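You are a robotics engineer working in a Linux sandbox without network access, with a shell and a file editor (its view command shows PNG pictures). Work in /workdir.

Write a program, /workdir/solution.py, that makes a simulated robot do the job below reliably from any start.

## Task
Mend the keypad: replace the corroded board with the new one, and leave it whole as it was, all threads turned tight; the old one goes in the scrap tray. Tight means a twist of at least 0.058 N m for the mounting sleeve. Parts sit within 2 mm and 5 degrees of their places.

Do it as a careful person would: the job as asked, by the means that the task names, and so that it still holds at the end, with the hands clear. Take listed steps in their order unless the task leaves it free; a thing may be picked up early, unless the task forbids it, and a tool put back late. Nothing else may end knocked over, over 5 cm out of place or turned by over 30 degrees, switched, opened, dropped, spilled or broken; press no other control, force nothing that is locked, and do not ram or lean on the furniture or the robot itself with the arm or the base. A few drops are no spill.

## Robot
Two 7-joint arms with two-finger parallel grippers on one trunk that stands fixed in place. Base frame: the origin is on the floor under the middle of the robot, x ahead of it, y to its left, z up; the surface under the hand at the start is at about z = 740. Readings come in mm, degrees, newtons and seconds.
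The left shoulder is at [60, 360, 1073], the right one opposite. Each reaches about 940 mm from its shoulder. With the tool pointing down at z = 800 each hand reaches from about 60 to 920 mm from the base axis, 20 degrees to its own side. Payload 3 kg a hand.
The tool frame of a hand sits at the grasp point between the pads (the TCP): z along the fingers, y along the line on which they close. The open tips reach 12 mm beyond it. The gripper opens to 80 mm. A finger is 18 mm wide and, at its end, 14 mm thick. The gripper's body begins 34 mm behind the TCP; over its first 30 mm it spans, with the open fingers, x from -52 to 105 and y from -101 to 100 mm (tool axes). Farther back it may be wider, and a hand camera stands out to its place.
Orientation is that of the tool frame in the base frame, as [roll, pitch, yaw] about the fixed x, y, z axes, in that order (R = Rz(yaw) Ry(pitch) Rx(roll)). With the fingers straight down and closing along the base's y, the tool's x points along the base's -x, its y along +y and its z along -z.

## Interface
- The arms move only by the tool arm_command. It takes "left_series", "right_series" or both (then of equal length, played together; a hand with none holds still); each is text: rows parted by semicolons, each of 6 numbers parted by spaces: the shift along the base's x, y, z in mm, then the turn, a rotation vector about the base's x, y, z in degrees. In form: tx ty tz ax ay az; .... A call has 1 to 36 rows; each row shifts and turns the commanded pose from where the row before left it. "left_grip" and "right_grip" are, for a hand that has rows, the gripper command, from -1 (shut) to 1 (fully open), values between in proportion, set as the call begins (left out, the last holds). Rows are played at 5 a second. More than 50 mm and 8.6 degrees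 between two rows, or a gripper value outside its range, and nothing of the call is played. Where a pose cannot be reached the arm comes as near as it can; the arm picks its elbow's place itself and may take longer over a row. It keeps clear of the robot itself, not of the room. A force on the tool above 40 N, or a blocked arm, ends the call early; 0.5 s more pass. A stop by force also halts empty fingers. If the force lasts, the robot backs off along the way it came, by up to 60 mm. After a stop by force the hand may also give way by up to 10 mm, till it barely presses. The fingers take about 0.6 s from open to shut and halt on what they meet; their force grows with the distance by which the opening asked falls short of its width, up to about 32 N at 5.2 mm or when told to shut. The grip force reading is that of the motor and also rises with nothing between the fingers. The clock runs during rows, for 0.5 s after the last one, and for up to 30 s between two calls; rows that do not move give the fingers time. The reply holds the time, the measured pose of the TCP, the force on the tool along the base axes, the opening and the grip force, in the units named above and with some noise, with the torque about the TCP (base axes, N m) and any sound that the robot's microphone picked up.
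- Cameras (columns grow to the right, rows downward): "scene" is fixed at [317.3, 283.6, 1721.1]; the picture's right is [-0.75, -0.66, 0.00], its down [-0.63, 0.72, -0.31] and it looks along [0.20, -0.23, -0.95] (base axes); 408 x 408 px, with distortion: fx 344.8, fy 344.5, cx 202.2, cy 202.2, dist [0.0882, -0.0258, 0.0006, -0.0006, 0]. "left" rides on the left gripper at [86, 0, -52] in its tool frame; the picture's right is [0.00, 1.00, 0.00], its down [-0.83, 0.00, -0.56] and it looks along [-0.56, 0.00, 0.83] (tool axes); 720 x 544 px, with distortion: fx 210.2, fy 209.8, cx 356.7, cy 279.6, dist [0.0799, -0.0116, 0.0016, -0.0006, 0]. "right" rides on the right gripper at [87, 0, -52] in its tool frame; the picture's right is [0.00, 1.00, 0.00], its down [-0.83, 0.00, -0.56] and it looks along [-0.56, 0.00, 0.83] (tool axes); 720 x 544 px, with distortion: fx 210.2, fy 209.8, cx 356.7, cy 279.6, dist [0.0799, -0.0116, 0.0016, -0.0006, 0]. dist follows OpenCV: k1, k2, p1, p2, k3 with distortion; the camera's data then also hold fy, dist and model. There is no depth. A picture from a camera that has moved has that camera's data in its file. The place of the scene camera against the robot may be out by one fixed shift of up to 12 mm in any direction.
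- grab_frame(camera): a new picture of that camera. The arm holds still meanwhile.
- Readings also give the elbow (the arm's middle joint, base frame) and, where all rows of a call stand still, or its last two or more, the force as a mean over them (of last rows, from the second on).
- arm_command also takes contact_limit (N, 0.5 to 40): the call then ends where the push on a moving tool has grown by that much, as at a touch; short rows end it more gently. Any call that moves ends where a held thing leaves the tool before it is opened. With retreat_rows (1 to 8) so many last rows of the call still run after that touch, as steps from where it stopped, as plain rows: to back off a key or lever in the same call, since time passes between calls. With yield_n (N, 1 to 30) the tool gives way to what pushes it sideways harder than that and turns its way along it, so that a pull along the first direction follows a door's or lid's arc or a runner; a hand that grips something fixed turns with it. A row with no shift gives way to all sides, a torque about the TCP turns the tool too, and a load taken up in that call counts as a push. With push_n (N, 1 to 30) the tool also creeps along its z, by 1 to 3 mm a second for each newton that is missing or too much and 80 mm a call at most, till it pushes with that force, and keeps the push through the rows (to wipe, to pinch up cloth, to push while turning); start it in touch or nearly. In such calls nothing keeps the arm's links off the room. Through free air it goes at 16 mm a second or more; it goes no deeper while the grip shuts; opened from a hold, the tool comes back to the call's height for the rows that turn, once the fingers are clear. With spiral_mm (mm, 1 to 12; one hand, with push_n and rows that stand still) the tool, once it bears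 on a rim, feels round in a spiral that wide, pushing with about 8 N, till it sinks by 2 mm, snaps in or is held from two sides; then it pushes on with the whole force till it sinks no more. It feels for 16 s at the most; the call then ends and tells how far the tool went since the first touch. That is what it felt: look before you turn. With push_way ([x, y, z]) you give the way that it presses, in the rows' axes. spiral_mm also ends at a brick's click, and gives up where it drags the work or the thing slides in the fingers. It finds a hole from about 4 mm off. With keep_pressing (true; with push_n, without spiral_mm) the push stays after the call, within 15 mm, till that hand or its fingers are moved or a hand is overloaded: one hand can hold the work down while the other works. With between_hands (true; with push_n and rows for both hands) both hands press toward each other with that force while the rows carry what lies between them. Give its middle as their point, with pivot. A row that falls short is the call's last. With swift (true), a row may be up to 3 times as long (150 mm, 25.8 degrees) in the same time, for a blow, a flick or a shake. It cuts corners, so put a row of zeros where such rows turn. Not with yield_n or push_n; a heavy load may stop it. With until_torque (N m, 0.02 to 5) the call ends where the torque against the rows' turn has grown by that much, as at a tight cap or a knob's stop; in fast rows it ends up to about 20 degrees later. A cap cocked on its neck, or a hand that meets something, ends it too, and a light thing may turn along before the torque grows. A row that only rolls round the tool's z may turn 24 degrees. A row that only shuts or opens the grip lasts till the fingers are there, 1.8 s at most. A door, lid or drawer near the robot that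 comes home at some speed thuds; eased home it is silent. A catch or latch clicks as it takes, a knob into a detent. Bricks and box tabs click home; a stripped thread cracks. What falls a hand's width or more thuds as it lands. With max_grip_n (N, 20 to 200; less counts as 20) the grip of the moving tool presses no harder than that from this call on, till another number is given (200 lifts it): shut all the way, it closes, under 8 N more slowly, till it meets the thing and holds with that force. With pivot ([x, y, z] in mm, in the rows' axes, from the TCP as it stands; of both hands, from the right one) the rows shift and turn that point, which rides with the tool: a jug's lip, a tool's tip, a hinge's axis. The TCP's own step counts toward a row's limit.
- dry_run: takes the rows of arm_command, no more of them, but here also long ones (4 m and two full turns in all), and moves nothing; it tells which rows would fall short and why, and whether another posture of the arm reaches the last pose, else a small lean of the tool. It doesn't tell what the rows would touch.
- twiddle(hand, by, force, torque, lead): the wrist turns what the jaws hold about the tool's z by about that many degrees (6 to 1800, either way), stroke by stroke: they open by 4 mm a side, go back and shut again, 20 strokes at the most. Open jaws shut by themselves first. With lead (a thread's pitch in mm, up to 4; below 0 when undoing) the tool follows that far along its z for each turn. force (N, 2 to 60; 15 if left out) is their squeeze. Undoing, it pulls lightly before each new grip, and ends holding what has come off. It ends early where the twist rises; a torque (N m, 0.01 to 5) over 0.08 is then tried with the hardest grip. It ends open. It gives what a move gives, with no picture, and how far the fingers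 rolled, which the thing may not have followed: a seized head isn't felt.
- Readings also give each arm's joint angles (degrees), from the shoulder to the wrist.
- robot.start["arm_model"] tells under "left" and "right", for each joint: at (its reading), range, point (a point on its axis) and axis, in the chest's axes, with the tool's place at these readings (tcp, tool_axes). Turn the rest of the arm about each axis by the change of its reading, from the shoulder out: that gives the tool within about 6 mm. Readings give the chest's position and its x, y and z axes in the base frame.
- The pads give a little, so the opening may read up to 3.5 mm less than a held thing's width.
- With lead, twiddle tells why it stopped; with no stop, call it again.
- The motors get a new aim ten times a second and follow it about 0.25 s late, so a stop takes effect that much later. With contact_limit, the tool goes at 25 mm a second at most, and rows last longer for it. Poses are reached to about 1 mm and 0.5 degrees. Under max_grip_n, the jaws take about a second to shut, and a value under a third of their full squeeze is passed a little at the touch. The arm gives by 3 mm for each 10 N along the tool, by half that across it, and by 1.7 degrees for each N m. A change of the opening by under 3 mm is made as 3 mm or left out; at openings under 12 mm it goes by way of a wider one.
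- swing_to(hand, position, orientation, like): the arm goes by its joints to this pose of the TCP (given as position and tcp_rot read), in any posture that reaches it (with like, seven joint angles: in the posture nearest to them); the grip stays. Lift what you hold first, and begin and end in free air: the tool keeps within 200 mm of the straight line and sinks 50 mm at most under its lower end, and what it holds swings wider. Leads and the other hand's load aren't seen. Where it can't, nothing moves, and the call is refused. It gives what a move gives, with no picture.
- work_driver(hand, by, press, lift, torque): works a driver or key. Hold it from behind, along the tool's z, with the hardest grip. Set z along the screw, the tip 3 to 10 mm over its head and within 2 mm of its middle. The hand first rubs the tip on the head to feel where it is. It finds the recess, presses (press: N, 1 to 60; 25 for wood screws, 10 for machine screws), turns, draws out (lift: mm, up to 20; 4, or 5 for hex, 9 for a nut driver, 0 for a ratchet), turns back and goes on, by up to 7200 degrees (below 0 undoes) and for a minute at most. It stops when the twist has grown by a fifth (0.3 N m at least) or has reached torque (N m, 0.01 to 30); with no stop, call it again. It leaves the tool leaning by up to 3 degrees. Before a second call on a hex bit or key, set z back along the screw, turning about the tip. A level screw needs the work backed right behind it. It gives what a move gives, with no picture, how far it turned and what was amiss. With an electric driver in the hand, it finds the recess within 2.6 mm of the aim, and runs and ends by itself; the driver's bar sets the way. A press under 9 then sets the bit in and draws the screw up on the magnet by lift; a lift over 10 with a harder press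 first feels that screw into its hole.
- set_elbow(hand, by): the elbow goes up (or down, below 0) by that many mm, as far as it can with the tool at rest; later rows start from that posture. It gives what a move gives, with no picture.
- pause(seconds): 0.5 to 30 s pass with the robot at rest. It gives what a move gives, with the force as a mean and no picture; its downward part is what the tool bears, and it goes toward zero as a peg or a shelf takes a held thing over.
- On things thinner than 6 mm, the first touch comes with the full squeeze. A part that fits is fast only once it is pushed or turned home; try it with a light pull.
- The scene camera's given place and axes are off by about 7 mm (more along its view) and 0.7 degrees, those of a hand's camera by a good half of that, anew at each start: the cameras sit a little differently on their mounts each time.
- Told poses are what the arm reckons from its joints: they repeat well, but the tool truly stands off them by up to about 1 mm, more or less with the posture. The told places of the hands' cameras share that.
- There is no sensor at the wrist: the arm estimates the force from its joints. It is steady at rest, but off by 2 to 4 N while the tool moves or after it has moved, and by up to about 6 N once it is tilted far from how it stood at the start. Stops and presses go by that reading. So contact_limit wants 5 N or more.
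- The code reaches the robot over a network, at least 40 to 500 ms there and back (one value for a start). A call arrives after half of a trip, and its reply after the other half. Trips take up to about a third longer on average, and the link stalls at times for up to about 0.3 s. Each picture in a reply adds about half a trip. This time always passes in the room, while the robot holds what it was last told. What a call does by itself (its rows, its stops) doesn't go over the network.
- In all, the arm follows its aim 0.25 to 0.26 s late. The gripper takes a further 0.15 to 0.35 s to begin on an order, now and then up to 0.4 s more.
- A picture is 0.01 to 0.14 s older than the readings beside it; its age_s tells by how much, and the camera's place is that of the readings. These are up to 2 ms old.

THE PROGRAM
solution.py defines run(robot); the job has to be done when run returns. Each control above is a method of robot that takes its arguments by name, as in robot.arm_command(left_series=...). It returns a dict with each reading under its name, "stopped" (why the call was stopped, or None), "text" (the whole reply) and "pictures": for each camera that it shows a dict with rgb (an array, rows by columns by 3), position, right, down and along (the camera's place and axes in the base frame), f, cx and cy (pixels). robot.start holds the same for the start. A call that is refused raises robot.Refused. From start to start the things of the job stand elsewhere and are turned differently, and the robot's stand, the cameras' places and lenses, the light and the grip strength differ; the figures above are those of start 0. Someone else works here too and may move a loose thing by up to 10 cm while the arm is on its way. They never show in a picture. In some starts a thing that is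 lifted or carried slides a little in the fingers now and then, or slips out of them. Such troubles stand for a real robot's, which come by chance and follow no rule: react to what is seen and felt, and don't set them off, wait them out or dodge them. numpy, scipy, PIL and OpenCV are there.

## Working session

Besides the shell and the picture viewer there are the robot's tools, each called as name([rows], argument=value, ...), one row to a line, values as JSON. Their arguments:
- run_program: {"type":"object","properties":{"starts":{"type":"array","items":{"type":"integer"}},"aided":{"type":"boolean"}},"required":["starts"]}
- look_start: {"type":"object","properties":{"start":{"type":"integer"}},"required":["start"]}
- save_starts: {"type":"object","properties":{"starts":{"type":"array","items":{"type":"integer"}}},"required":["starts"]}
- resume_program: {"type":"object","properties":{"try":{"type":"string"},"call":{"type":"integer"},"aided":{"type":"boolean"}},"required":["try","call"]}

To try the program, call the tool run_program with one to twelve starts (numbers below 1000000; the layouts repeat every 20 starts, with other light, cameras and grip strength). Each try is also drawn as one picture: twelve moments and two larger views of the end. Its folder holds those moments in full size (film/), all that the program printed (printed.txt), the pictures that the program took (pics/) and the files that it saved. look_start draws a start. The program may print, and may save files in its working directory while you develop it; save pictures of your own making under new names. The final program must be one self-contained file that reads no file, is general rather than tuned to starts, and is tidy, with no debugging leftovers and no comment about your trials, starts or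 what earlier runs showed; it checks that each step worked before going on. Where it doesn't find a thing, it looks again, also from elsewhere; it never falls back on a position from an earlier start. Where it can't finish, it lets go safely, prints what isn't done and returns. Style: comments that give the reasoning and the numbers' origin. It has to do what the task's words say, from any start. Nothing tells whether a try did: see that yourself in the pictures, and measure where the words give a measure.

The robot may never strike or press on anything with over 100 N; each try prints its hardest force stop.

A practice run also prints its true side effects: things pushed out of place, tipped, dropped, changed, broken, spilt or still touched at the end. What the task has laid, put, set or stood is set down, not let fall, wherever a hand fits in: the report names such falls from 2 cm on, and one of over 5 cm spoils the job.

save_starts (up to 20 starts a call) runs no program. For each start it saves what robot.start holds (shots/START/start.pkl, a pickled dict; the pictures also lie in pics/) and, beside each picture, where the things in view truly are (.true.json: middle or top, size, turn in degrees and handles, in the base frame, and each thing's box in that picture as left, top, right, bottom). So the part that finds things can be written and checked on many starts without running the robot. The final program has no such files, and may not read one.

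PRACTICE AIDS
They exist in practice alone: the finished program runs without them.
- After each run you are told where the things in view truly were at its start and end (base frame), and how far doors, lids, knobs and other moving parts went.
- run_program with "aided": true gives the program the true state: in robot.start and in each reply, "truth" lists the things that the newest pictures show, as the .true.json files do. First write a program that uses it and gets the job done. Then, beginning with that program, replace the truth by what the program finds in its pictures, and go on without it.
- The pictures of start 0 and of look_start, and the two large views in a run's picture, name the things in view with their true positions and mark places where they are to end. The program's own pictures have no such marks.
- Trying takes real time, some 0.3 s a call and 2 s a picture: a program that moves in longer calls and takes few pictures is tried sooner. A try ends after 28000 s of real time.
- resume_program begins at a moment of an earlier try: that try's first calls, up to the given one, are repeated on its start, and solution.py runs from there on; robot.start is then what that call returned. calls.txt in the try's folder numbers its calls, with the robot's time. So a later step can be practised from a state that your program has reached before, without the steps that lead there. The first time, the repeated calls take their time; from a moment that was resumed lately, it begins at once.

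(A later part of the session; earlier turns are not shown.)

```bash
cd /workdir && ls runs/052_start105 && grep -n -i "stop" runs/052_start105/calls.txt | grep -v "changed by as much\|torque\|come off" | cut -c1-400 | head; sed -n 1,3p runs/052_start105/calls.txt | cut -c1-300; cat dev/peek.py
```

```text
calls.txt
film
film.png
pics
printed.txt
solution.py
1 1.3 s arm_command
2 1.4 s grab_frame
3 3.3 s arm_command
def run(robot):
    s=robot.start
    print(s['time'],'L',s['left_position'],s['left_tcp_rot'],s['left_wrist_force'],s['left_moment'],s['left_gripper_width'],[l for l in s['text'].split('\n') if not l.startswith(('left_','right_','chest','time','truth'))])
    r=robot.grab_frame(camera='left')
    print([(t['name'],t['centre'],t['yaw'],t['tilt']) for t in r['truth'] if 'centre' in t and ('sleeve' in t['name'] or 'plate' in t['name'])])
```

View /workdir/runs/052_start105/film.png

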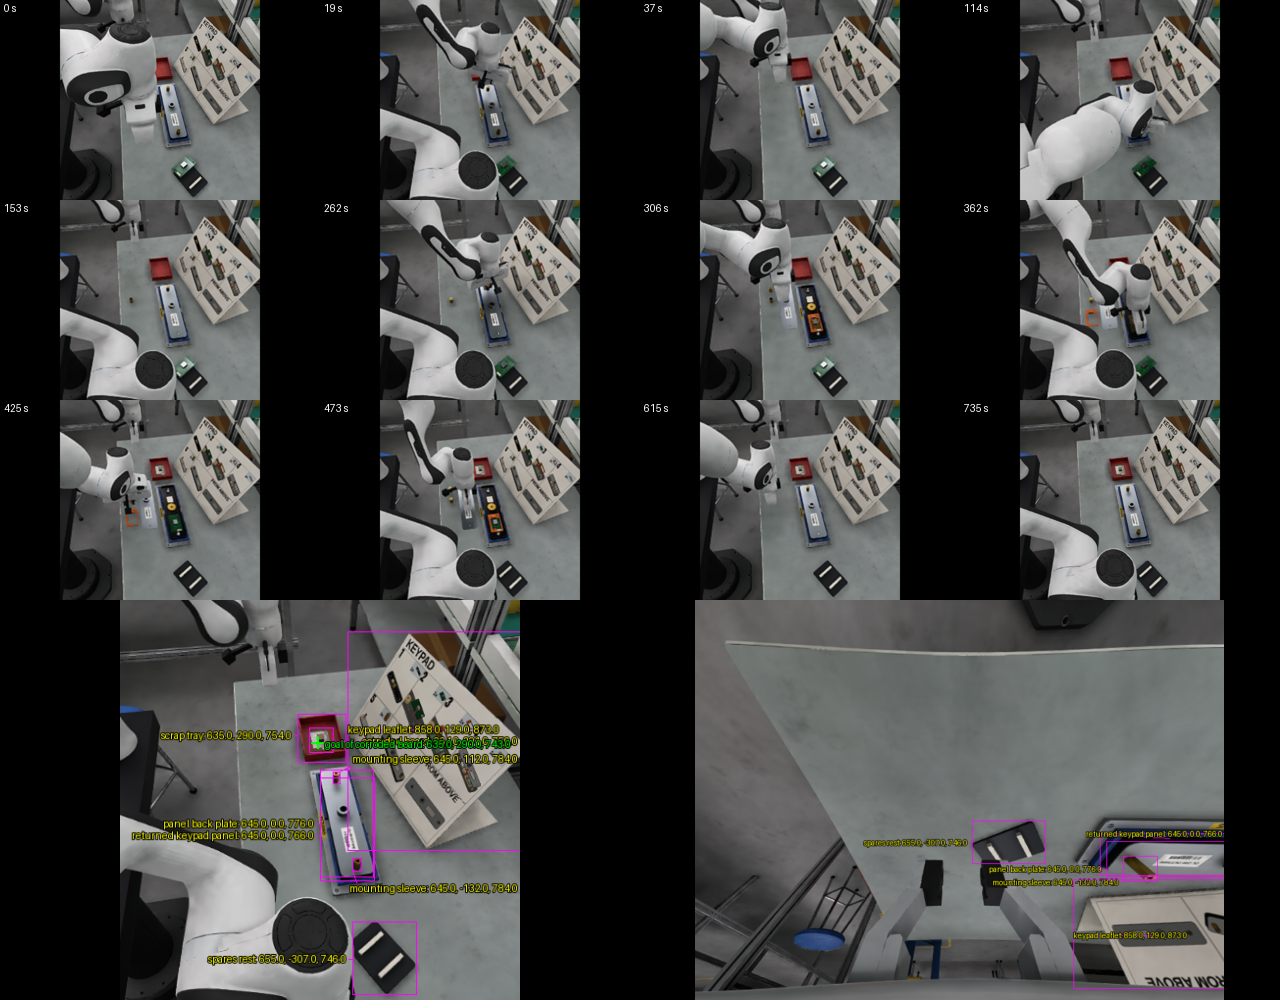

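```bash
cd /workdir && awk '{d=$2-p; p=$2; if(($2>305&&$2<352)||($2>425&&$2<475)) printf "%s %s %s d=%.1f\n",$1,$2,$4,d}' runs/052_start105/calls.txt | column -c 200
```

```text
bash: column: command not found
```

```bash
cd /workdir && awk '{d=$2-p; p=$2; if(($2>305&&$2<352)||($2>425&&$2<475)) printf "%s:%s %s %.1f | ",$1,$2,substr($4,1,4),d}' runs/052_start105/calls.txt | fold -w 200; echo; grep -n "" runs/051_start7/log.txt | sed -n '/take out the retainer/,/corroded board in/p' | cut -c1-200 | head -50
```

```text
104:305.9 arm_ 1.8 | 105:305.9 grab 0.0 | 106:308.9 arm_ 3.0 | 107:310.7 arm_ 1.8 | 108:310.8 grab 0.1 | 109:316.0 arm_ 5.2 | 110:318.3 arm_ 2.3 | 111:319.6 arm_ 1.3 | 112:321.0 arm_ 1.4 | 113:322.4 a
rm_ 1.4 | 114:322.4 grab 0.0 | 115:323.2 arm_ 0.8 | 116:324.0 arm_ 0.8 | 117:324.8 arm_ 0.8 | 118:327.1 arm_ 2.3 | 119:328.3 arm_ 1.2 | 120:329.0 arm_ 0.7 | 121:329.8 arm_ 0.8 | 122:330.6 arm_ 0.8 | 1
23:331.3 arm_ 0.7 | 124:335.9 arm_ 4.6 | 125:338.4 arm_ 2.5 | 126:339.1 arm_ 0.7 | 127:339.2 grab 0.1 | 128:344.2 arm_ 5.0 | 129:344.3 grab 0.1 | 130:345.1 arm_ 0.8 | 131:346.4 arm_ 1.3 | 132:347.9 ar
m_ 1.5 | 133:348.9 arm_ 1.0 | 134:348.9 grab 0.0 | 135:350.0 arm_ 1.1 | 190:427.5 arm_ 2.6 | 191:427.5 grab 0.0 | 192:428.4 arm_ 0.9 | 193:430.3 arm_ 1.9 | 194:431.1 arm_ 0.8 | 195:432.2 arm_ 1.1 | 19
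6:434.0 arm_ 1.8 | 197:435.0 arm_ 1.0 | 198:435.0 grab 0.0 | 199:439.9 arm_ 4.9 | 200:440.0 grab 0.1 | 201:440.9 arm_ 0.9 | 202:442.6 arm_ 1.7 | 203:443.4 arm_ 0.8 | 204:444.2 arm_ 0.8 | 205:444.9 arm
_ 0.7 | 206:445.7 arm_ 0.8 | 207:446.5 arm_ 0.8 | 208:447.2 arm_ 0.7 | 209:448.0 arm_ 0.8 | 210:448.8 arm_ 0.8 | 211:449.5 arm_ 0.7 | 212:450.3 arm_ 0.8 | 213:451.1 arm_ 0.8 | 214:451.8 arm_ 0.7 | 215
:452.6 arm_ 0.8 | 216:453.8 arm_ 1.2 | 217:454.7 arm_ 0.9 | 218:454.8 grab 0.1 | 219:455.8 arm_ 1.0 | 220:458.7 arm_ 2.9 | 221:461.7 arm_ 3.0 | 222:463.2 arm_ 1.5 | 223:463.3 grab 0.1 | 224:464.3 arm_
 1.0 | 225:465.7 arm_ 1.4 | 226:468.2 arm_ 2.5 | 227:468.3 grab 0.1 | 228:469.1 arm_ 0.8 | 229:469.9 arm_ 0.8 | 230:470.7 arm_ 0.8 | 231:471.4 arm_ 0.7 | 232:473.0 arm_ 1.6 | 233:474.2 arm_ 1.2 | 
169:===== take out the retainer 131
170:132 t399 move<travel<rest<travel l r2  [429.9, 89.4, 829.3] y0.2 w 36.7 g 0.1 F [1.1, -1.0, -2.4] J [79, -39, 17] 
171:133 t401 move<travel<rest<travel l r10  [413.3, 399.7, 891.2] y0.0 w 36.7 g 0.0 F [1.9, -1.8, -0.1] J [49, -63, 19] 
172:134 t404 move<travel<look_at_housing<remove_retainer r r11 {'right_grip': 0.5} [544.5, -70.1, 828.8] y0.1 w 59.9 g 0.0 F [-0.8, 0.4, 1.3] J [29, 2, 31] 
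173:135 t406 move<travel<look_at_housing<remove_retainer r r5 {'contact_limit': 12} [544.3, -70.3, 807.0] y0.2 w 59.9 g 0.1 F [-1.5, 2.2, 2.9] J [29, 2, 31] 
174:136 look 33 look_at_housing<remove_retainer<go<attempt r
175:   ## track_panel True [546.17   0.01 740.9 ] y-0.02 t[ 0. -0.] q0.96
176:137 t407 move<travel<reserve<g r r1  [544.2, -70.4, 828.8] y0.2 w 59.9 g 0.0 F [0.3, 1.7, 2.3] J [29, 2, 31] 
177:138 t409 move<travel<reserve<g r r6 {'right_grip': 1.0} [415.6, -0.6, 941.4] y0.1 w 79.9 g 0.0 F [0.7, 0.3, 2.8] J [38, 7, 45] 
178:139 look 34 reserve<g<park<remove_retainer r
179:   ## reserve [-193.    0.    0.] y0.00 t[0. 0.]
180:140 t412 move<travel<approach<fetch r r12 {'right_grip': -0.3} [542.9, -46.7, 829.6] y90.3 w 28.3 g 0.0 F [-1.5, 0.3, 0.7] J [21, 11, -51] 
181:141 t414 move<travel<approach<fetch r r6 {'contact_limit': 12} [543.1, -47.1, 800.8] y90.1 w 28.3 g 0.1 F [-0.7, 2.2, 1.2] J [22, 10, -50] 
182:142 look 35 approach<fetch<park<remove_retainer r
183:   ## recognise retainer exp [545.26 -69.87 757.93] y0.09 t[-0. -0.] got [545.75 -69.77 757.85] y-0.00 t[-0.  0.] q0.94 T([545.0, -70.0, 762.0], 0.0, 0) [0.94 0.94]
184:143 t419 move<unclip<fetch<park l r19 {'left_grip': 0.4} [545.8, 47.5, 798.7] y-89.8 w 55.7 g 0.0 F [-1.5, -1.4, -1.8] J [154, -129, -33] [('L', [545.8, 47.5, 798.7], [-1.5, -1.4, -1.8])]
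185:144 t421 move<feel<unclip<fetch l r8 {'contact_limit': 6.0} [544.9, 47.4, 782.6] y-89.9 w 55.7 g 0.1 F [-1.8, -5.0, 1.4] J [154, -130, -31] ["stopped in row 8 (left hand): changed by as much as wa
186:145 t423 unclip<fetch<park<remove_retainer l r4 {'push_n': 12, 'push_way': [-0.0, -0.42, -0.91], 'keep_pressing': True} [545.0, 47.6, 781.9] y-89.8 w 55.6 g 0.0 F [-7.9, 2.5, 12.0] J [154, -130, -
187:146 t424 unclip<fetch<park<remove_retainer l r4 {'push_n': 22, 'push_way': [-0.0, -0.42, -0.91], 'keep_pressing': True} [545.0, 47.5, 781.4] y-89.8 w 55.6 g 0.1 F [-10.3, 6.4, 21.6] J [155, -130, 
188:147 t426 unclip<fetch<park<remove_retainer l r4 {'push_n': 30, 'push_way': [-0.0, -0.42, -0.91], 'keep_pressing': True} [544.9, 47.0, 781.1] y-89.8 w 55.6 g 0.1 F [-12.2, 11.9, 27.5] J [155, -131,
189:148 look 36 unclip<fetch<park<remove_retainer r
190:   ## recognise retainer exp [545.75 -69.77 757.85] y-0.00 t[-0.  0.] got [546.01 -69.81 758.35] y0.05 t[-0. -0.] q0.92 T([546.0, -70.0, 762.0], 0.0, 0) [0.92 0.92]
191:149 t427 move<settle<grip<unclip r r1  [543.7, -47.0, 787.1] y90.1 w 28.3 g 0.1 F [-1.3, 0.2, 2.5] J [22, 10, -50] [('L', [544.9, 46.9, 781.1], [-12.0, 11.6, 26.8])]
192:150 t429 move<feel<grip<unclip r r5 {'contact_limit': 7} [543.5, -46.7, 774.0] y90.1 w 28.3 g 0.0 F [-1.6, 1.2, 2.5] J [23, 9, -49] [('L', [545.0, 46.9, 781.1], [-12.2, 11.9, 27.4])]
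193:151 t430 shut<grip<unclip<fetch r r1 {'max_grip_n': 200, 'right_grip': -1.0} [543.4, -46.5, 774.4] y90.0 w 20.9 g 29.2 F [0.7, 2.0, 2.2] J [23, 9, -49] [('L', [545.0, 46.9, 781.1], [-12.2, 11.8, 2
194:152 t431 move<unclip<fetch<park r r1  [543.4, -46.5, 774.4] y90.1 w 20.9 g 28.9 F [3.2, 4.9, -1.9] J [23, 9, -49] [('L', [545.0, 46.9, 781.1], [-12.3, 11.6, 27.4])]
195:153 t432 move<unclip<fetch<park r r1  [543.4, -46.5, 774.4] y90.1 w 20.9 g 29.0 F [3.8, 5.1, -3.8] J [23, 9, -49] [('L', [545.0, 46.9, 781.1], [-12.5, 11.8, 27.8])]
196:154 t432 move<unclip<fetch<park r r1  [543.4, -46.5, 774.4] y90.1 w 20.9 g 29.0 F [4.5, 5.9, -6.0] J [23, 9, -49] [('L', [545.0, 46.9, 781.1], [-12.6, 11.6, 27.7])]
197:155 t434 move<unclip<fetch<park r r1  [543.6, -46.7, 779.1] y90.1 w 20.9 g 29.0 F [-1.0, 0.6, 0.2] J [23, 10, -49] ['heard: pop', ('L', [545.0, 46.9, 781.1], [-11.8, 11.6, 27.2])]
198:156 t438 move<unclip<fetch<park l r20  [416.3, 395.2, 880.7] y-0.1 w 55.7 g 0.1 F [1.2, -1.5, -1.6] J [52, -65, 19] [('L', [416.3, 395.2, 880.7], [1.2, -1.5, -1.6])]
199:157 t440 move<feel<fetch<park r r6 {'contact_limit': 15} [543.8, -47.1, 797.7] y90.1 w 20.9 g 29.0 F [-1.3, -0.8, 0.2] J [22, 10, -50] 
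200:158 t441 move<fetch<park<remove_retainer r r1  [543.6, -46.9, 810.3] y90.1 w 20.9 g 29.1 F [-3.2, 1.6, -0.7] J [22, 11, -50] 
201:159 look 37 check_hold<_check_hold<fetch<park r
202:   ## hold retainer was [-24.43  -2.   -16.04] y-90.00 t[0. 0.] now [-24.29  -1.99 -16.27] y-89.86 t[ 0.9 -0.2] true-est [-1.   0.  -0.3] yaw -0 tilt 1
203:160 t446 move<carry<set_down<park r r21  [351.1, 23.1, 773.6] y90.1 w 20.9 g 29.0 F [-2.9, 0.7, 2.5] J [39, 11, -26] 
204:161 look 38 check_hold<_check_hold<set_down<park r
205:   ## hold retainer was [-24.29  -1.99 -16.27] y-89.86 t[ 0.9 -0.2] now [-24.    -2.12 -16.32] y-89.94 t[ 1.1 -0.3] true-est [-1.4  0.7 -1.2] yaw -0 tilt 0
206:162 t447 move<set_down<park<remove_retainer r r1  [351.1, 22.1, 764.2] y90.1 w 20.9 g 29.0 F [-2.1, 1.7, 2.1] J [39, 10, -26] 
207:163 t449 move<feel<set_down<park r r5 {'contact_limit': 6.0} [351.2, 22.9, 757.3] y90.1 w 20.9 g 29.0 F [-2.5, 1.0, 1.6] J [39, 10, -25] ["stopped in row 5 (right hand): changed by as much as was 
208:164 t451 open<let_go<set_down<park r r1 {'right_grip': -0.3} [351.3, 22.9, 757.3] y90.1 w 27.9 g 0.0 F [-2.5, 0.9, 1.7] J [39, 10, -25] 
209:165 t452 move<let_go<set_down<park r r2  [350.8, 22.6, 785.5] y90.0 w 27.9 g 0.1 F [-2.2, 2.7, 0.1] J [37, 13, -27] 
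210:166 look 39 confirm<_confirm<set_down<park r
211:   ## recognise retainer exp [353.76   0.31 740.9 ] y-0.02 t[ 0. -0.] got [353.59  -0.18 740.96] y0.07 t[0. 0.] q0.90 T([353.0, -1.0, 745.0], 0.0, 0) [0.9 0.9]
212:===== put the corroded board in the scrap tray 166
```

```bash
cd /workdir && cat > solution.py <<'E'
def run(robot):
    s=robot.start
    print(s['time'],s['stopped'],'R',s['right_position'],s['right_wrist_force'],'L',s['left_wrist_force'],[l for l in s['text'].split('\n') if not l.startswith(('left_','right_','chest','time','truth'))])
E
```

```text
(no output)
```

resume_program(try="052_start105", call=214)

```text
start 105: the program ran to its end; ended at 452 s after 0 calls; force stops 1, the hardest at 40 N; side effects: keypad retainer is still touched; picture: runs/053_start105/film.png
truly, at the start (base frame, mm): new board middle [641.0, -261.0, 754.0], turned -149.0 degrees; panel back plate middle [645.0, 0.0, 776.0], turned -90.0 degrees; mounting sleeve middle [645.0, 112.0, 784.0], turned -90.0 degrees; mounting sleeve middle [645.0, -132.0, 784.0], turned -90.0 degrees; scrap tray top [635.0, 290.0, 743.0], turned -90.0 degrees; scrap tray middle [635.0, 290.0, 754.0], turned -90.0 degrees; spares rest middle [655.0, -307.0, 746.0], turned -59.0 degrees; returned keypad panel middle [645.0, 0.0, 766.0], turned -90.0 degrees; keypad leaflet middle [858.0, 129.0, 873.0], turned -76.0 degrees
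truly, at the end (base frame, mm): new board middle [646.0, -70.0, 761.0], turned -90.0 degrees; panel back plate middle [532.0, 75.0, 748.0], turned -90.0 degrees; board retainer middle [646.0, -70.0, 762.0], turned -90.0 degrees; mounting sleeve middle [459.0, 160.0, 755.0], turned -90.0 degrees; mounting sleeve middle [459.0, 91.0, 755.0], turned 90.0 degrees; corroded board middle [634.0, 291.0, 750.0], turned -90.0 degrees; scrap tray top [635.0, 290.0, 743.0], turned -90.0 degrees; returned keypad panel middle [645.0, 0.0, 766.0], turned -90.0 degrees; scrap tray middle [635.0, 290.0, 754.0], turned -90.0 degrees; spares rest middle [655.0, -307.0, 746.0], turned -59.0 degrees; keypad leaflet middle [858.0, 129.0, 873.0], turned -76.0 degrees
451.8 None R [643.5, -46.6, 772.4] [-8.2, -4.9, 21.7] L [-0.1, 0.0, -1.9] ["right joints allow a turn about the tool's z of: [210.0, -180.0]", 'heard: snap', 'stops so far: 1, the hardest at 40 N']
```

```bash
cd /workdir && cp solution.py dev/peek2.py && cp old/solution_clean_052.py solution.py
```

```text
(no output)
```

```bash
cd /workdir && cp dev/peek2.py solution.py
```

```text
(no output)
```

resume_program(try="052_start105", call=113)

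```text
start 105: the program ran to its end; ended at 322 s after 0 calls; force stops 0; side effects: keypad housing is still touched; picture: runs/054_start105/film.png
truly, at the start (base frame, mm): new board middle [641.0, -261.0, 754.0], turned -149.0 degrees; panel back plate middle [645.0, 0.0, 776.0], turned -90.0 degrees; mounting sleeve middle [645.0, 112.0, 784.0], turned -90.0 degrees; mounting sleeve middle [645.0, -132.0, 784.0], turned -90.0 degrees; scrap tray top [635.0, 290.0, 743.0], turned -90.0 degrees; scrap tray middle [635.0, 290.0, 754.0], turned -90.0 degrees; spares rest middle [655.0, -307.0, 746.0], turned -59.0 degrees; returned keypad panel middle [645.0, 0.0, 766.0], turned -90.0 degrees; keypad leaflet middle [858.0, 129.0, 873.0], turned -76.0 degrees
truly, at the end (base frame, mm): new board middle [641.0, -261.0, 754.0], turned -149.0 degrees; panel back plate middle [532.0, 75.0, 748.0], turned -90.0 degrees; board retainer middle [646.0, -70.0, 762.0], turned -90.0 degrees; mounting sleeve middle [459.0, 160.0, 755.0], turned -90.0 degrees; mounting sleeve middle [459.0, 91.0, 755.0], turned 90.0 degrees; corroded board middle [645.0, -70.0, 761.0], turned -90.0 degrees; scrap tray top [635.0, 290.0, 743.0], turned -90.0 degrees; returned keypad panel middle [645.0, 0.0, 766.0], turned -90.0 degrees; keypad leaflet middle [858.0, 129.0, 873.0], turned -76.0 degrees; scrap tray middle [635.0, 290.0, 754.0], turned -90.0 degrees; spares rest middle [655.0, -307.0, 746.0], turned -59.0 degrees
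322.4 None R [643.2, -46.8, 801.2] [0.2, 0.1, 0.1] L [-10.9, 12.5, 27.3] ["left joints allow a turn about the tool's z of: [170.0, 0.0]"]
```

resume_program(try="052_start105", call=123)

```text
start 105: the program ran to its end; ended at 331 s after 0 calls; force stops 0; side effects: keypad housing is still touched; keypad retainer is still touched; picture: runs/055_start105/film.png
truly, at the start (base frame, mm): new board middle [641.0, -261.0, 754.0], turned -149.0 degrees; panel back plate middle [645.0, 0.0, 776.0], turned -90.0 degrees; mounting sleeve middle [645.0, 112.0, 784.0], turned -90.0 degrees; mounting sleeve middle [645.0, -132.0, 784.0], turned -90.0 degrees; scrap tray top [635.0, 290.0, 743.0], turned -90.0 degrees; scrap tray middle [635.0, 290.0, 754.0], turned -90.0 degrees; spares rest middle [655.0, -307.0, 746.0], turned -59.0 degrees; returned keypad panel middle [645.0, 0.0, 766.0], turned -90.0 degrees; keypad leaflet middle [858.0, 129.0, 873.0], turned -76.0 degrees
truly, at the end (base frame, mm): new board middle [641.0, -261.0, 754.0], turned -149.0 degrees; panel back plate middle [532.0, 75.0, 748.0], turned -90.0 degrees; board retainer middle [646.0, -70.0, 769.0], turned -90.0 degrees; mounting sleeve middle [459.0, 160.0, 755.0], turned -90.0 degrees; mounting sleeve middle [459.0, 91.0, 755.0], turned 90.0 degrees; corroded board middle [645.0, -70.0, 761.0], turned -90.0 degrees; returned keypad panel middle [646.0, 0.0, 766.0], turned -90.0 degrees; keypad leaflet middle [858.0, 129.0, 873.0], turned -76.0 degrees; scrap tray middle [635.0, 290.0, 754.0], turned -90.0 degrees; spares rest middle [655.0, -307.0, 746.0], turned -59.0 degrees
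331.3 None R [643.9, -46.2, 778.5] [-3.8, -2.5, -1.1] L [-10.9, 12.4, 27.4] ["right joints allow a turn about the tool's z of: [10.0, -180.0]", 'heard: pop']
```

```bash
cd /workdir && cp old/solution_clean_052.py solution.py
```

```text
(no output)
```

```bash
cd /workdir && awk '{d=$2-p; p=$2; if($1>133&&$1<204) printf "%s:%s %s %.1f | ",$1,$2,substr($4,1,4),d}' runs/052_start105/calls.txt | fold -w 200; echo; sed -n '/corroded board in/,/put back the back/p' runs/051_start82/log.txt | grep -v "^ " | cut -c1-150
```

```text
134:348.9 grab 0.0 | 135:350.0 arm_ 1.1 | 136:353.1 arm_ 3.1 | 137:354.9 arm_ 1.8 | 138:355.0 grab 0.1 | 139:356.2 arm_ 1.2 | 140:356.2 grab 0.0 | 141:360.5 arm_ 4.3 | 142:362.4 arm_ 1.9 | 143:362.5 g
rab 0.1 | 144:363.4 arm_ 0.9 | 145:364.1 arm_ 0.7 | 146:364.9 arm_ 0.8 | 147:365.6 arm_ 0.7 | 148:367.2 arm_ 1.6 | 149:368.4 arm_ 1.2 | 150:370.1 arm_ 1.7 | 151:371.1 arm_ 1.0 | 152:371.2 grab 0.1 | 1
53:378.4 arm_ 7.2 | 154:378.5 grab 0.1 | 155:379.9 arm_ 1.4 | 156:380.0 grab 0.1 | 157:380.8 arm_ 0.8 | 158:382.4 arm_ 1.6 | 159:383.6 arm_ 1.2 | 160:384.5 arm_ 0.9 | 161:384.6 grab 0.1 | 162:385.6 ar
m_ 1.0 | 163:387.2 arm_ 1.6 | 164:390.0 arm_ 2.8 | 165:391.5 arm_ 1.5 | 166:391.6 grab 0.1 | 167:392.4 arm_ 0.8 | 168:394.4 arm_ 2.0 | 169:394.4 grab 0.0 | 170:395.7 arm_ 1.3 | 171:395.7 grab 0.0 | 17
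2:401.4 arm_ 5.7 | 173:403.6 arm_ 2.2 | 174:403.7 grab 0.1 | 175:404.5 arm_ 0.8 | 176:406.1 arm_ 1.6 | 177:407.2 arm_ 1.1 | 178:409.0 arm_ 1.8 | 179:410.0 arm_ 1.0 | 180:410.1 grab 0.1 | 181:415.1 arm
_ 5.0 | 182:415.1 grab 0.0 | 183:416.1 arm_ 1.0 | 184:418.2 arm_ 2.1 | 185:419.6 arm_ 1.4 | 186:420.6 arm_ 1.0 | 187:420.7 grab 0.1 | 188:421.6 arm_ 0.9 | 189:424.9 arm_ 3.3 | 190:427.5 arm_ 2.6 | 191
:427.5 grab 0.0 | 192:428.4 arm_ 0.9 | 193:430.3 arm_ 1.9 | 194:431.1 arm_ 0.8 | 195:432.2 arm_ 1.1 | 196:434.0 arm_ 1.8 | 197:435.0 arm_ 1.0 | 198:435.0 grab 0.0 | 199:439.9 arm_ 4.9 | 200:440.0 grab
 0.1 | 201:440.9 arm_ 0.9 | 202:442.6 arm_ 1.7 | 203:443.4 arm_ 0.8 | 
===== put the corroded board in the scrap tray 166
167 t446 move<travel<rest<travel r r2  [355.5, 173.4, 828.3] y89.6 w 28.1 g 0.0 F [-1.5, 1.0, 0.8] J [42, 19, -18] 
168 t449 move<travel<rest<travel r r13  [414.0, -249.9, 891.0] y-0.3 w 28.1 g 0.2 F [-0.1, 2.1, 1.2] J [16, 2, 17] 
169 t451 move<travel<seek<scrap_old_board l r6 {'left_grip': 1.0} [525.9, 400.2, 880.5] y0.1 w 79.6 g 0.1 F [1.4, -1.2, -0.6] J [-30, 25, 0] 
170 look 40 seek<scrap_old_board<go<attempt l
171 t453 move<travel<seek<scrap_old_board l r3 {'left_grip': 1.0} [525.8, 481.0, 880.4] y0.0 w 79.6 g 0.1 F [0.5, -2.5, -0.9] J [-35, 20, -11] 
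172 look 41 seek<scrap_old_board<go<attempt l
173 t458 move<travel<approach<fetch l r12 {'left_grip': -0.3} [546.0, 80.0, 828.8] y-0.1 w 28.1 g 0.0 F [-0.1, -1.9, -0.2] J [3, 26, 45] 
174 t460 move<travel<approach<fetch l r7 {'contact_limit': 12} [546.2, 80.7, 797.9] y-0.2 w 28.1 g 0.1 F [0.7, -1.4, -0.1] J [5, 23, 47] 
175 look 42 approach<fetch<scrap_old_board<go l
176 t462 move<settle<grip<fetch l r1  [545.9, 78.9, 783.0] y-0.2 w 28.1 g 0.0 F [-0.2, -1.1, 0.7] J [6, 22, 48] 
177 t463 move<settle<grip<fetch l r1  [545.7, 79.2, 781.8] y0.3 w 28.1 g 0.0 F [0.1, -0.9, 0.4] J [7, 22, 48] 
178 t464 move<feel<grip<fetch l r5 {'contact_limit': 7} [546.1, 79.8, 769.2] y0.3 w 28.1 g 0.1 F [-0.4, -1.7, 0.7] J [7, 20, 49] 
179 t466 shut<grip<fetch<scrap_old_board l r1 {'max_grip_n': 200, 'left_grip': -1.0} [546.1, 79.9, 769.1] y0.3 w 21.1 g 39.2 F [-0.4, -1.6, 0.5] J [7,
180 t468 move<feel<fetch<scrap_old_board l r6 {'contact_limit': 15} [546.1, 79.7, 787.2] y0.3 w 21.1 g 38.8 F [0.7, -2.2, -0.6] J [5, 23, 48] 
181 t469 move<fetch<scrap_old_board<go l r2  [545.8, 79.7, 808.2] y0.3 w 21.1 g 39.2 F [0.8, -1.9, -0.4] J [4, 25, 47] 
182 look 43 check_hold<_check_hold<fetch<scrap_old_board l
183 t477 move<carry<scrap_old_board<go l r33  [536.7, 439.0, 798.7] y0.3 w 21.1 g 39.4 F [0.6, -1.3, -0.6] J [-33, 20, 6] 
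184 look 44 check_hold<_check_hold<scrap_old_board<go l
185 t479 move<carry<set_down<scrap_old_board l r4  [535.1, 439.7, 773.3] y0.3 w 21.1 g 38.9 F [0.7, -0.7, -0.7] J [-30, 17, 8] 
186 look 45 check_hold<_check_hold<set_down<scrap_old_board l
187 t480 move<set_down<scrap_old_board<go l r1  [533.8, 440.1, 765.1] y0.4 w 21.1 g 39.4 F [1.3, -1.3, -0.6] J [-29, 15, 9] 
188 t482 move<feel<set_down<scrap_old_board l r5 {'contact_limit': 6.0} [533.8, 440.0, 758.1] y0.3 w 21.1 g 39.1 F [0.4, -2.0, 0.3] J [-28, 14, 10] ["
189 t483 open<let_go<set_down<scrap_old_board l r1 {'left_grip': -0.3} [533.8, 440.2, 758.1] y0.3 w 28.1 g 0.0 F [0.4, -1.8, -0.4] J [-28, 14, 10] 
190 t484 move<let_go<set_down<scrap_old_board l r2  [534.0, 440.6, 785.8] y0.3 w 28.1 g 0.1 F [0.1, -1.3, -0.4] J [-31, 18, 7] 
191 look 46 confirm<_confirm<set_down<scrap_old_board l
===== put in the new board 191
192 t486 move<travel<rest<travel l r2  [534.0, 439.9, 828.9] y0.3 w 28.1 g 0.0 F [0.6, -2.0, 0.0] J [-35, 23, 3] 
193 t488 move<travel<rest<travel l r5  [415.0, 551.3, 890.7] y0.0 w 28.1 g 0.1 F [0.7, -1.4, -0.4] J [-49, 22, -31] 
194 t491 move<travel<look_at_housing<fit_new_board r r11 {'right_grip': 0.5} [544.8, 80.8, 828.0] y-0.2 w 60.1 g 0.0 F [-1.1, 0.6, 0.4] J [34, 8, 48] 
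195 t493 move<travel<look_at_housing<fit_new_board r r5 {'contact_limit': 12} [545.1, 80.3, 806.4] y-0.2 w 60.1 g 0.1 F [-0.3, 0.2, 0.5] J [35, 8, 48]
196 look 47 look_at_housing<fit_new_board<go<attempt r
197 t494 move<travel<seek<fit_new_board r r1  [544.9, 80.6, 827.8] y-0.2 w 60.1 g 0.0 F [-1.7, 1.6, -0.5] J [34, 8, 48] 
198 t496 move<travel<seek<fit_new_board r r7 {'right_grip': 1.0} [455.4, -140.8, 880.3] y-0.2 w 80.0 g 0.0 F [-2.4, 0.6, -0.1] J [21, 8, 30] 
199 look 48 seek<fit_new_board<go<attempt r
200 t498 move<travel<seek<fit_new_board r r3 {'right_grip': 1.0} [455.5, -60.1, 880.4] y-0.3 w 80.0 g 0.0 F [-2.1, -2.6, 1.4] J [26, 11, 40] 
201 look 49 seek<fit_new_board<go<attempt r
202 t504 move<travel<approach<fetch r r6 {'right_grip': -0.3} [612.6, -144.4, 829.1] y29.9 w 27.7 g 0.2 F [-2.2, 1.0, 1.0] J [11, 10, -4] 
203 t506 move<travel<approach<fetch r r7 {'contact_limit': 12} [611.6, -146.0, 795.9] y29.6 w 27.7 g 0.0 F [-0.1, -0.6, 0.7] J [12, 9, -3] 
204 look 50 approach<fetch<mount<fit_new_board r
205 t508 move<settle<grip<fetch r r1  [612.4, -145.7, 780.0] y28.7 w 27.7 g 0.2 F [-0.2, -0.1, 0.5] J [13, 8, -1] 
206 t508 move<settle<grip<fetch r r1  [612.2, -144.2, 780.0] y28.7 w 27.7 g 0.1 F [0.0, 1.1, 0.9] J [13, 8, -1] 
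207 t509 move<settle<grip<fetch r r1  [612.9, -145.0, 781.1] y28.7 w 27.7 g 0.0 F [-1.0, 0.9, 0.3] J [13, 8, -1] 
208 t511 move<feel<grip<fetch r r5 {'contact_limit': 7} [612.6, -144.3, 767.9] y28.7 w 27.7 g 0.0 F [-0.1, -0.6, 1.4] J [13, 8, -1] 
209 t512 shut<grip<fetch<mount r r1 {'max_grip_n': 200, 'right_grip': -1.0} [612.6, -144.3, 768.1] y28.7 w 21.1 g 39.0 F [0.0, -0.4, 1.5] J [13, 8, -1
210 t514 move<feel<fetch<mount r r6 {'contact_limit': 15} [612.3, -145.0, 786.4] y28.8 w 21.1 g 38.9 F [0.6, 0.6, -0.9] J [13, 8, -1] 
211 t516 move<fetch<mount<fit_new_board r r1  [612.6, -144.6, 799.7] y28.7 w 21.1 g 39.4 F [0.3, 0.6, 0.1] J [13, 8, -1] 
212 look 51 check_hold<_check_hold<fetch<mount r
213 t521 move<carry<insert<mount r r23  [546.5, 78.5, 791.8] y0.0 w 21.1 g 39.0 F [-0.7, 0.5, -0.7] J [38, 5, 45] 
214 look 52 check_hold<_check_hold<insert<mount r
215 t523 move<settle<insert<mount r r1  [546.9, 80.7, 782.4] y0.0 w 21.1 g 39.5 F [1.0, 1.1, 0.1] J [38, 4, 46] 
216 t524 move<settle<insert<mount r r1  [546.4, 79.9, 782.1] y-0.5 w 21.1 g 39.2 F [0.3, -0.1, 0.8] J [38, 4, 46] 
217 t525 move<settle<insert<mount r r1  [546.5, 80.2, 783.3] y0.0 w 21.1 g 39.2 F [-0.8, 0.3, 1.2] J [38, 4, 46] 
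218 t527 move<feel<insert<mount r r6 {'contact_limit': 6.0} [546.8, 80.1, 770.4] y0.1 w 21.1 g 39.4 F [-0.8, -0.4, 1.1] J [38, 4, 46] ["stopped in row
219 t529 open<let_go<mount<fit_new_board r r1 {'right_grip': -0.3} [546.0, 79.6, 770.2] y0.1 w 28.1 g 0.2 F [-1.0, -0.8, 0.8] J [38, 4, 45] 
220 t530 move<let_go<mount<fit_new_board r r2  [546.7, 80.2, 798.2] y0.1 w 28.1 g 0.0 F [0.1, -0.5, -1.2] J [38, 5, 45] 
221 look 53 confirm<_confirm<mount<fit_new_board r
===== put back the retainer 221
222 t531 move<travel<approach<fetch r r1  [546.3, 79.9, 828.1] y0.1 w 28.1 g 0.1 F [-1.1, 0.8, -0.4] J [38, 5, 45] 
223 t534 move<travel<approach<fetch r r12 {'right_grip': -0.3} [357.0, 175.1, 828.2] y89.6 w 28.1 g 0.1 F [1.0, -0.9, 0.6] J [37, 24, -14] 
224 t537 move<travel<approach<fetch r r10 {'contact_limit': 12} [356.2, 175.8, 783.3] y89.5 w 28.1 g 0.0 F [-0.4, 1.0, 1.1] J [39, 22, -12] 
225 look 54 approach<fetch<mount<fit_retainer r
226 t539 move<settle<grip<fetch r r1  [356.9, 174.0, 768.2] y89.4 w 28.1 g 0.1 F [-1.0, 0.9, 3.8] J [40, 21, -12] 
227 t540 move<settle<grip<fetch r r1  [356.9, 175.7, 768.3] y89.9 w 28.1 g 0.0 F [-0.6, 0.8, 2.4] J [40, 21, -12] 
228 t540 move<settle<grip<fetch r r1  [356.0, 174.7, 768.2] y89.9 w 28.1 g 0.1 F [-0.7, 0.9, 1.9] J [40, 21, -12] 
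229 t542 move<settle<grip<fetch r r1  [357.6, 174.6, 768.4] y89.9 w 28.1 g 0.1 F [-0.6, 0.1, 1.5] J [40, 21, -12] 
230 t543 move<feel<grip<fetch r r5 {'contact_limit': 7} [357.2, 174.3, 755.4] y89.9 w 28.1 g 0.1 F [0.4, -0.1, 1.9] J [40, 20, -12] 
231 t545 shut<grip<fetch<mount r r1 {'max_grip_n': 200, 'right_grip': -1.0} [357.2, 174.3, 755.4] y90.0 w 21.1 g 39.4 F [0.5, -0.1, 1.3] J [40, 20, -1
232 t547 move<feel<fetch<mount r r6 {'contact_limit': 15} [357.7, 174.9, 773.8] y90.0 w 21.1 g 39.4 F [-1.6, -1.5, -1.2] J [40, 21, -12] 
233 t548 move<fetch<mount<fit_retainer r r2  [357.7, 174.4, 799.0] y89.9 w 21.1 g 39.4 F [-3.4, -0.6, -0.7] J [38, 22, -13] 
234 look 55 check_hold<_check_hold<fetch<mount r
235 t553 move<carry<insert<mount r r19  [543.7, 103.7, 794.0] y89.9 w 21.1 g 39.3 F [-1.2, -0.7, -0.6] J [26, 20, -32] 
236 look 56 check_hold<_check_hold<insert<mount r
237 t555 move<settle<insert<mount r r1  [543.6, 104.7, 784.5] y90.4 w 21.1 g 38.7 F [-0.9, 0.4, 0.4] J [26, 20, -33] 
238 t556 move<feel<insert<mount r r6 {'contact_limit': 6.0} [544.2, 104.5, 773.5] y90.4 w 21.1 g 39.1 F [0.2, -0.6, 2.4] J [26, 20, -33] ["stopped in 
239 t558 move<clip<mount<fit_retainer r r1  [544.2, 104.4, 773.4] y90.4 w 21.1 g 38.6 F [-0.3, -1.1, 4.3] J [26, 20, -33] 
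240 t558 move<clip<mount<fit_retainer r r1  [544.2, 104.3, 773.3] y90.4 w 21.1 g 39.2 F [-1.8, -0.2, 6.3] J [26, 20, -33] 
241 t560 move<clip<mount<fit_retainer r r1  [544.2, 104.4, 773.2] y90.4 w 21.1 g 38.9 F [-2.7, -1.5, 9.0] J [26, 20, -33] 
242 t560 move<clip<mount<fit_retainer r r1  [544.2, 104.3, 773.2] y90.4 w 21.1 g 38.7 F [-3.2, -2.6, 11.3] J [26, 20, -33] 
243 t561 move<clip<mount<fit_retainer r r1  [544.2, 104.3, 773.1] y90.3 w 21.1 g 39.1 F [-3.5, -2.7, 12.7] J [26, 20, -33] 
244 t562 move<clip<mount<fit_retainer r r1  [544.2, 104.3, 773.1] y90.3 w 21.1 g 39.2 F [-4.5, -4.9, 14.8] J [26, 20, -33] 
245 t563 move<clip<mount<fit_retainer r r1  [544.2, 104.4, 773.0] y90.3 w 21.1 g 39.4 F [-4.4, -4.7, 15.9] J [26, 20, -33] 
246 t564 move<clip<mount<fit_retainer r r1  [544.2, 104.3, 773.0] y90.3 w 21.1 g 38.9 F [-4.2, -4.7, 17.4] J [26, 20, -33] 
247 t565 move<clip<mount<fit_retainer r r1  [544.0, 104.2, 772.7] y90.3 w 21.1 g 38.7 F [-6.4, -5.3, 20.5] J [25, 20, -34] 
248 t566 move<clip<mount<fit_retainer r r1  [543.7, 104.0, 772.0] y90.2 w 21.1 g 38.8 F [-7.3, -4.5, 20.6] J [25, 20, -34] ['heard: snap']
249 t567 move<clip<mount<fit_retainer r r1  [543.7, 104.0, 772.1] y90.3 w 21.1 g 38.7 F [-1.0, 1.9, 2.9] J [25, 20, -34] 
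250 t569 open<let_go<mount<fit_retainer r r1 {'right_grip': -0.3} [543.6, 103.2, 772.5] y90.3 w 28.1 g 0.1 F [-0.2, -0.6, 1.7] J [25, 20, -34] 
251 t570 move<let_go<mount<fit_retainer r r2  [543.2, 103.5, 799.4] y90.3 w 28.1 g 0.0 F [0.7, 0.6, 0.8] J [24, 22, -34] 
252 look 57 confirm<_confirm<mount<fit_retainer r
===== put back the back plate 252
```

```bash
cd /workdir && cp dev/peek2.py solution.py
```

```text
(no output)
```

resume_program(try="052_start105", call=124)

```text
start 105: the program ran to its end; ended at 336 s after 0 calls; force stops 0; side effects: keypad retainer is still touched; picture: runs/056_start105/film.png
truly, at the start (base frame, mm): new board middle [641.0, -261.0, 754.0], turned -149.0 degrees; panel back plate middle [645.0, 0.0, 776.0], turned -90.0 degrees; mounting sleeve middle [645.0, 112.0, 784.0], turned -90.0 degrees; mounting sleeve middle [645.0, -132.0, 784.0], turned -90.0 degrees; scrap tray top [635.0, 290.0, 743.0], turned -90.0 degrees; scrap tray middle [635.0, 290.0, 754.0], turned -90.0 degrees; spares rest middle [655.0, -307.0, 746.0], turned -59.0 degrees; returned keypad panel middle [645.0, 0.0, 766.0], turned -90.0 degrees; keypad leaflet middle [858.0, 129.0, 873.0], turned -76.0 degrees
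truly, at the end (base frame, mm): new board middle [641.0, -261.0, 754.0], turned -149.0 degrees; panel back plate middle [532.0, 75.0, 748.0], turned -90.0 degrees; board retainer middle [646.0, -70.0, 769.0], turned -90.0 degrees; mounting sleeve middle [459.0, 160.0, 755.0], turned -90.0 degrees; mounting sleeve middle [459.0, 91.0, 755.0], turned 90.0 degrees; corroded board middle [645.0, -70.0, 761.0], turned -90.0 degrees; scrap tray top [635.0, 290.0, 743.0], turned -90.0 degrees; returned keypad panel middle [646.0, 0.0, 766.0], turned -90.0 degrees; scrap tray middle [635.0, 290.0, 754.0], turned -90.0 degrees; spares rest middle [655.0, -307.0, 746.0], turned -59.0 degrees; keypad leaflet middle [858.0, 129.0, 873.0], turned -76.0 degrees
335.9 None R [644.0, -46.2, 778.5] [-5.9, -2.9, 0.2] L [0.9, -0.9, 0.1] ["left joints allow a turn about the tool's z of: [210.0, -120.0]"]
```

resume_program(try="052_start105", call=177)

```text
start 105: the program ran to its end; ended at 407 s after 0 calls; force stops 1, the hardest at 40 N; side effects: keypad board is still touched; picture: runs/057_start105/film.png
truly, at the start (base frame, mm): new board middle [641.0, -261.0, 754.0], turned -149.0 degrees; panel back plate middle [645.0, 0.0, 776.0], turned -90.0 degrees; mounting sleeve middle [645.0, 112.0, 784.0], turned -90.0 degrees; mounting sleeve middle [645.0, -132.0, 784.0], turned -90.0 degrees; scrap tray top [635.0, 290.0, 743.0], turned -90.0 degrees; scrap tray middle [635.0, 290.0, 754.0], turned -90.0 degrees; spares rest middle [655.0, -307.0, 746.0], turned -59.0 degrees; returned keypad panel middle [645.0, 0.0, 766.0], turned -90.0 degrees; keypad leaflet middle [858.0, 129.0, 873.0], turned -76.0 degrees
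truly, at the end (base frame, mm): new board middle [642.0, -261.0, 754.0], turned -149.0 degrees; panel back plate middle [532.0, 75.0, 748.0], turned -90.0 degrees; board retainer middle [454.0, -1.0, 745.0], turned -90.0 degrees; mounting sleeve middle [459.0, 160.0, 755.0], turned -90.0 degrees; corroded board middle [634.0, 291.0, 750.0], turned -90.0 degrees; scrap tray top [635.0, 290.0, 743.0], turned -90.0 degrees; spares rest middle [655.0, -307.0, 746.0], turned -59.0 degrees; scrap tray middle [635.0, 290.0, 754.0], turned -90.0 degrees; returned keypad panel middle [645.0, 0.0, 766.0], turned -90.0 degrees; keypad leaflet middle [858.0, 129.0, 873.0], turned -76.0 degrees
407.2 None R [640.1, -258.0, 764.2] [1.5, 1.0, 0.1] L [0.1, 0.9, -1.4] ["right joints allow a turn about the tool's z of: [80.0, -320.0]", 'stops so far: 1, the hardest at 40 N']
```

```bash
cd /workdir && cp old/solution_clean_052.py solution.py
```

```text
(no output)
```

```bash
cd /workdir && cp dev/peek2.py solution.py
```

```text
(no output)
```

resume_program(try="052_start105", call=125)

```text
start 105: the program ran to its end; ended at 338 s after 0 calls; force stops 0; side effects: keypad retainer is still touched; picture: runs/058_start105/film.png
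truly, at the start (base frame, mm): new board middle [641.0, -261.0, 754.0], turned -149.0 degrees; panel back plate middle [645.0, 0.0, 776.0], turned -90.0 degrees; mounting sleeve middle [645.0, 112.0, 784.0], turned -90.0 degrees; mounting sleeve middle [645.0, -132.0, 784.0], turned -90.0 degrees; scrap tray top [635.0, 290.0, 743.0], turned -90.0 degrees; scrap tray middle [635.0, 290.0, 754.0], turned -90.0 degrees; spares rest middle [655.0, -307.0, 746.0], turned -59.0 degrees; returned keypad panel middle [645.0, 0.0, 766.0], turned -90.0 degrees; keypad leaflet middle [858.0, 129.0, 873.0], turned -76.0 degrees
truly, at the end (base frame, mm): new board middle [641.0, -261.0, 754.0], turned -149.0 degrees; panel back plate middle [532.0, 75.0, 748.0], turned -90.0 degrees; board retainer middle [646.0, -71.0, 786.0], turned -90.0 degrees; mounting sleeve middle [459.0, 160.0, 755.0], turned -90.0 degrees; mounting sleeve middle [459.0, 91.0, 755.0], turned 90.0 degrees; corroded board middle [645.0, -70.0, 761.0], turned -90.0 degrees; scrap tray top [635.0, 290.0, 743.0], turned -90.0 degrees; returned keypad panel middle [645.0, 0.0, 766.0], turned -90.0 degrees; scrap tray middle [635.0, 290.0, 754.0], turned -90.0 degrees; spares rest middle [655.0, -307.0, 746.0], turned -59.0 degrees; keypad leaflet middle [858.0, 129.0, 873.0], turned -76.0 degrees
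338.4 None R [644.2, -46.7, 795.7] [0.4, 1.6, 0.2] L [0.5, -0.6, 0.2] ["right joints allow a turn about the tool's z of: [210.0, -180.0]"]
```

resume_program(try="052_start105", call=153)

```text
start 105: the program ran to its end; ended at 378 s after 0 calls; force stops 1, the hardest at 40 N; side effects: keypad worn is still touched; picture: runs/059_start105/film.png
truly, at the start (base frame, mm): new board middle [641.0, -261.0, 754.0], turned -149.0 degrees; panel back plate middle [645.0, 0.0, 776.0], turned -90.0 degrees; mounting sleeve middle [645.0, 112.0, 784.0], turned -90.0 degrees; mounting sleeve middle [645.0, -132.0, 784.0], turned -90.0 degrees; scrap tray top [635.0, 290.0, 743.0], turned -90.0 degrees; scrap tray middle [635.0, 290.0, 754.0], turned -90.0 degrees; spares rest middle [655.0, -307.0, 746.0], turned -59.0 degrees; returned keypad panel middle [645.0, 0.0, 766.0], turned -90.0 degrees; keypad leaflet middle [858.0, 129.0, 873.0], turned -76.0 degrees
truly, at the end (base frame, mm): new board middle [641.0, -261.0, 754.0], turned -149.0 degrees; panel back plate middle [532.0, 75.0, 748.0], turned -90.0 degrees; board retainer middle [454.0, -1.0, 745.0], turned -90.0 degrees; mounting sleeve middle [459.0, 160.0, 755.0], turned -90.0 degrees; mounting sleeve middle [459.0, 91.0, 755.0], turned 90.0 degrees; corroded board middle [633.0, 290.0, 791.0], turned -90.0 degrees; scrap tray middle [635.0, 290.0, 754.0], turned -90.0 degrees; spares rest middle [655.0, -307.0, 746.0], turned -59.0 degrees; keypad leaflet middle [858.0, 129.0, 873.0], turned -76.0 degrees; returned keypad panel middle [645.0, 0.0, 766.0], turned -90.0 degrees
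378.4 None R [515.7, -399.1, 891.3] [0.5, 0.7, 1.0] L [-0.5, 0.1, -0.4] ["left joints allow a turn about the tool's z of: [260.0, -150.0]", 'stops so far: 1, the hardest at 40 N']
```

```bash
cd /workdir && cp old/solution_clean_052.py solution.py
```

```text
(no output)
```

```bash
cd /workdir && cp dev/peek2.py solution.py
```

```text
(no output)
```

resume_program(try="052_start105", call=132)

```text
start 105: the program ran to its end; ended at 348 s after 0 calls; force stops 1, the hardest at 40 N; side effects: none; picture: runs/060_start105/film.png
truly, at the start (base frame, mm): new board middle [641.0, -261.0, 754.0], turned -149.0 degrees; panel back plate middle [645.0, 0.0, 776.0], turned -90.0 degrees; mounting sleeve middle [645.0, 112.0, 784.0], turned -90.0 degrees; mounting sleeve middle [645.0, -132.0, 784.0], turned -90.0 degrees; scrap tray top [635.0, 290.0, 743.0], turned -90.0 degrees; scrap tray middle [635.0, 290.0, 754.0], turned -90.0 degrees; spares rest middle [655.0, -307.0, 746.0], turned -59.0 degrees; returned keypad panel middle [645.0, 0.0, 766.0], turned -90.0 degrees; keypad leaflet middle [858.0, 129.0, 873.0], turned -76.0 degrees
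truly, at the end (base frame, mm): new board middle [641.0, -261.0, 754.0], turned -149.0 degrees; panel back plate middle [532.0, 75.0, 748.0], turned -90.0 degrees; board retainer middle [454.0, -1.0, 745.0], turned -90.0 degrees; mounting sleeve middle [459.0, 160.0, 755.0], turned -90.0 degrees; mounting sleeve middle [459.0, 91.0, 755.0], turned 90.0 degrees; corroded board middle [645.0, -70.0, 761.0], turned -90.0 degrees; scrap tray top [635.0, 290.0, 743.0], turned -90.0 degrees; returned keypad panel middle [645.0, 0.0, 766.0], turned -90.0 degrees; scrap tray middle [635.0, 290.0, 754.0], turned -90.0 degrees; spares rest middle [655.0, -307.0, 746.0], turned -59.0 degrees; keypad leaflet middle [858.0, 129.0, 873.0], turned -76.0 degrees
347.9 None R [451.7, 23.2, 755.4] [0.1, 2.5, 2.0] L [0.1, -0.4, 0.3] ["right joints allow a turn about the tool's z of: [200.0, -200.0]", 'stops so far: 1, the hardest at 40 N']
```

resume_program(try="052_start105", call=148)

```text
start 105: the program ran to its end; ended at 367 s after 0 calls; force stops 0; side effects: none; picture: runs/061_start105/film.png
truly, at the start (base frame, mm): new board middle [641.0, -261.0, 754.0], turned -149.0 degrees; panel back plate middle [645.0, 0.0, 776.0], turned -90.0 degrees; mounting sleeve middle [645.0, 112.0, 784.0], turned -90.0 degrees; mounting sleeve middle [645.0, -132.0, 784.0], turned -90.0 degrees; scrap tray top [635.0, 290.0, 743.0], turned -90.0 degrees; scrap tray middle [635.0, 290.0, 754.0], turned -90.0 degrees; spares rest middle [655.0, -307.0, 746.0], turned -59.0 degrees; returned keypad panel middle [645.0, 0.0, 766.0], turned -90.0 degrees; keypad leaflet middle [858.0, 129.0, 873.0], turned -76.0 degrees
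truly, at the end (base frame, mm): new board middle [641.0, -261.0, 754.0], turned -149.0 degrees; panel back plate middle [532.0, 75.0, 748.0], turned -90.0 degrees; board retainer middle [454.0, -1.0, 745.0], turned -90.0 degrees; mounting sleeve middle [459.0, 160.0, 755.0], turned -90.0 degrees; mounting sleeve middle [459.0, 91.0, 755.0], turned 90.0 degrees; corroded board middle [645.0, -70.0, 761.0], turned -90.0 degrees; scrap tray top [635.0, 290.0, 743.0], turned -90.0 degrees; returned keypad panel middle [645.0, 0.0, 766.0], turned -90.0 degrees; spares rest middle [655.0, -307.0, 746.0], turned -59.0 degrees; keypad leaflet middle [858.0, 129.0, 873.0], turned -76.0 degrees; scrap tray middle [635.0, 290.0, 754.0], turned -90.0 degrees
367.2 None R [515.7, -399.1, 891.4] [0.5, 1.2, 2.2] L [-0.3, -1.1, 0.8] ["left joints allow a turn about the tool's z of: [270.0, -100.0]", 'stops so far: 1, the hardest at 40 N']
```

```bash
cd /workdir && cp old/solution_clean_052.py solution.py
```

```text
(no output)
```

```bash
cd /workdir && cp dev/peek2.py solution.py
```

```text
(no output)
```

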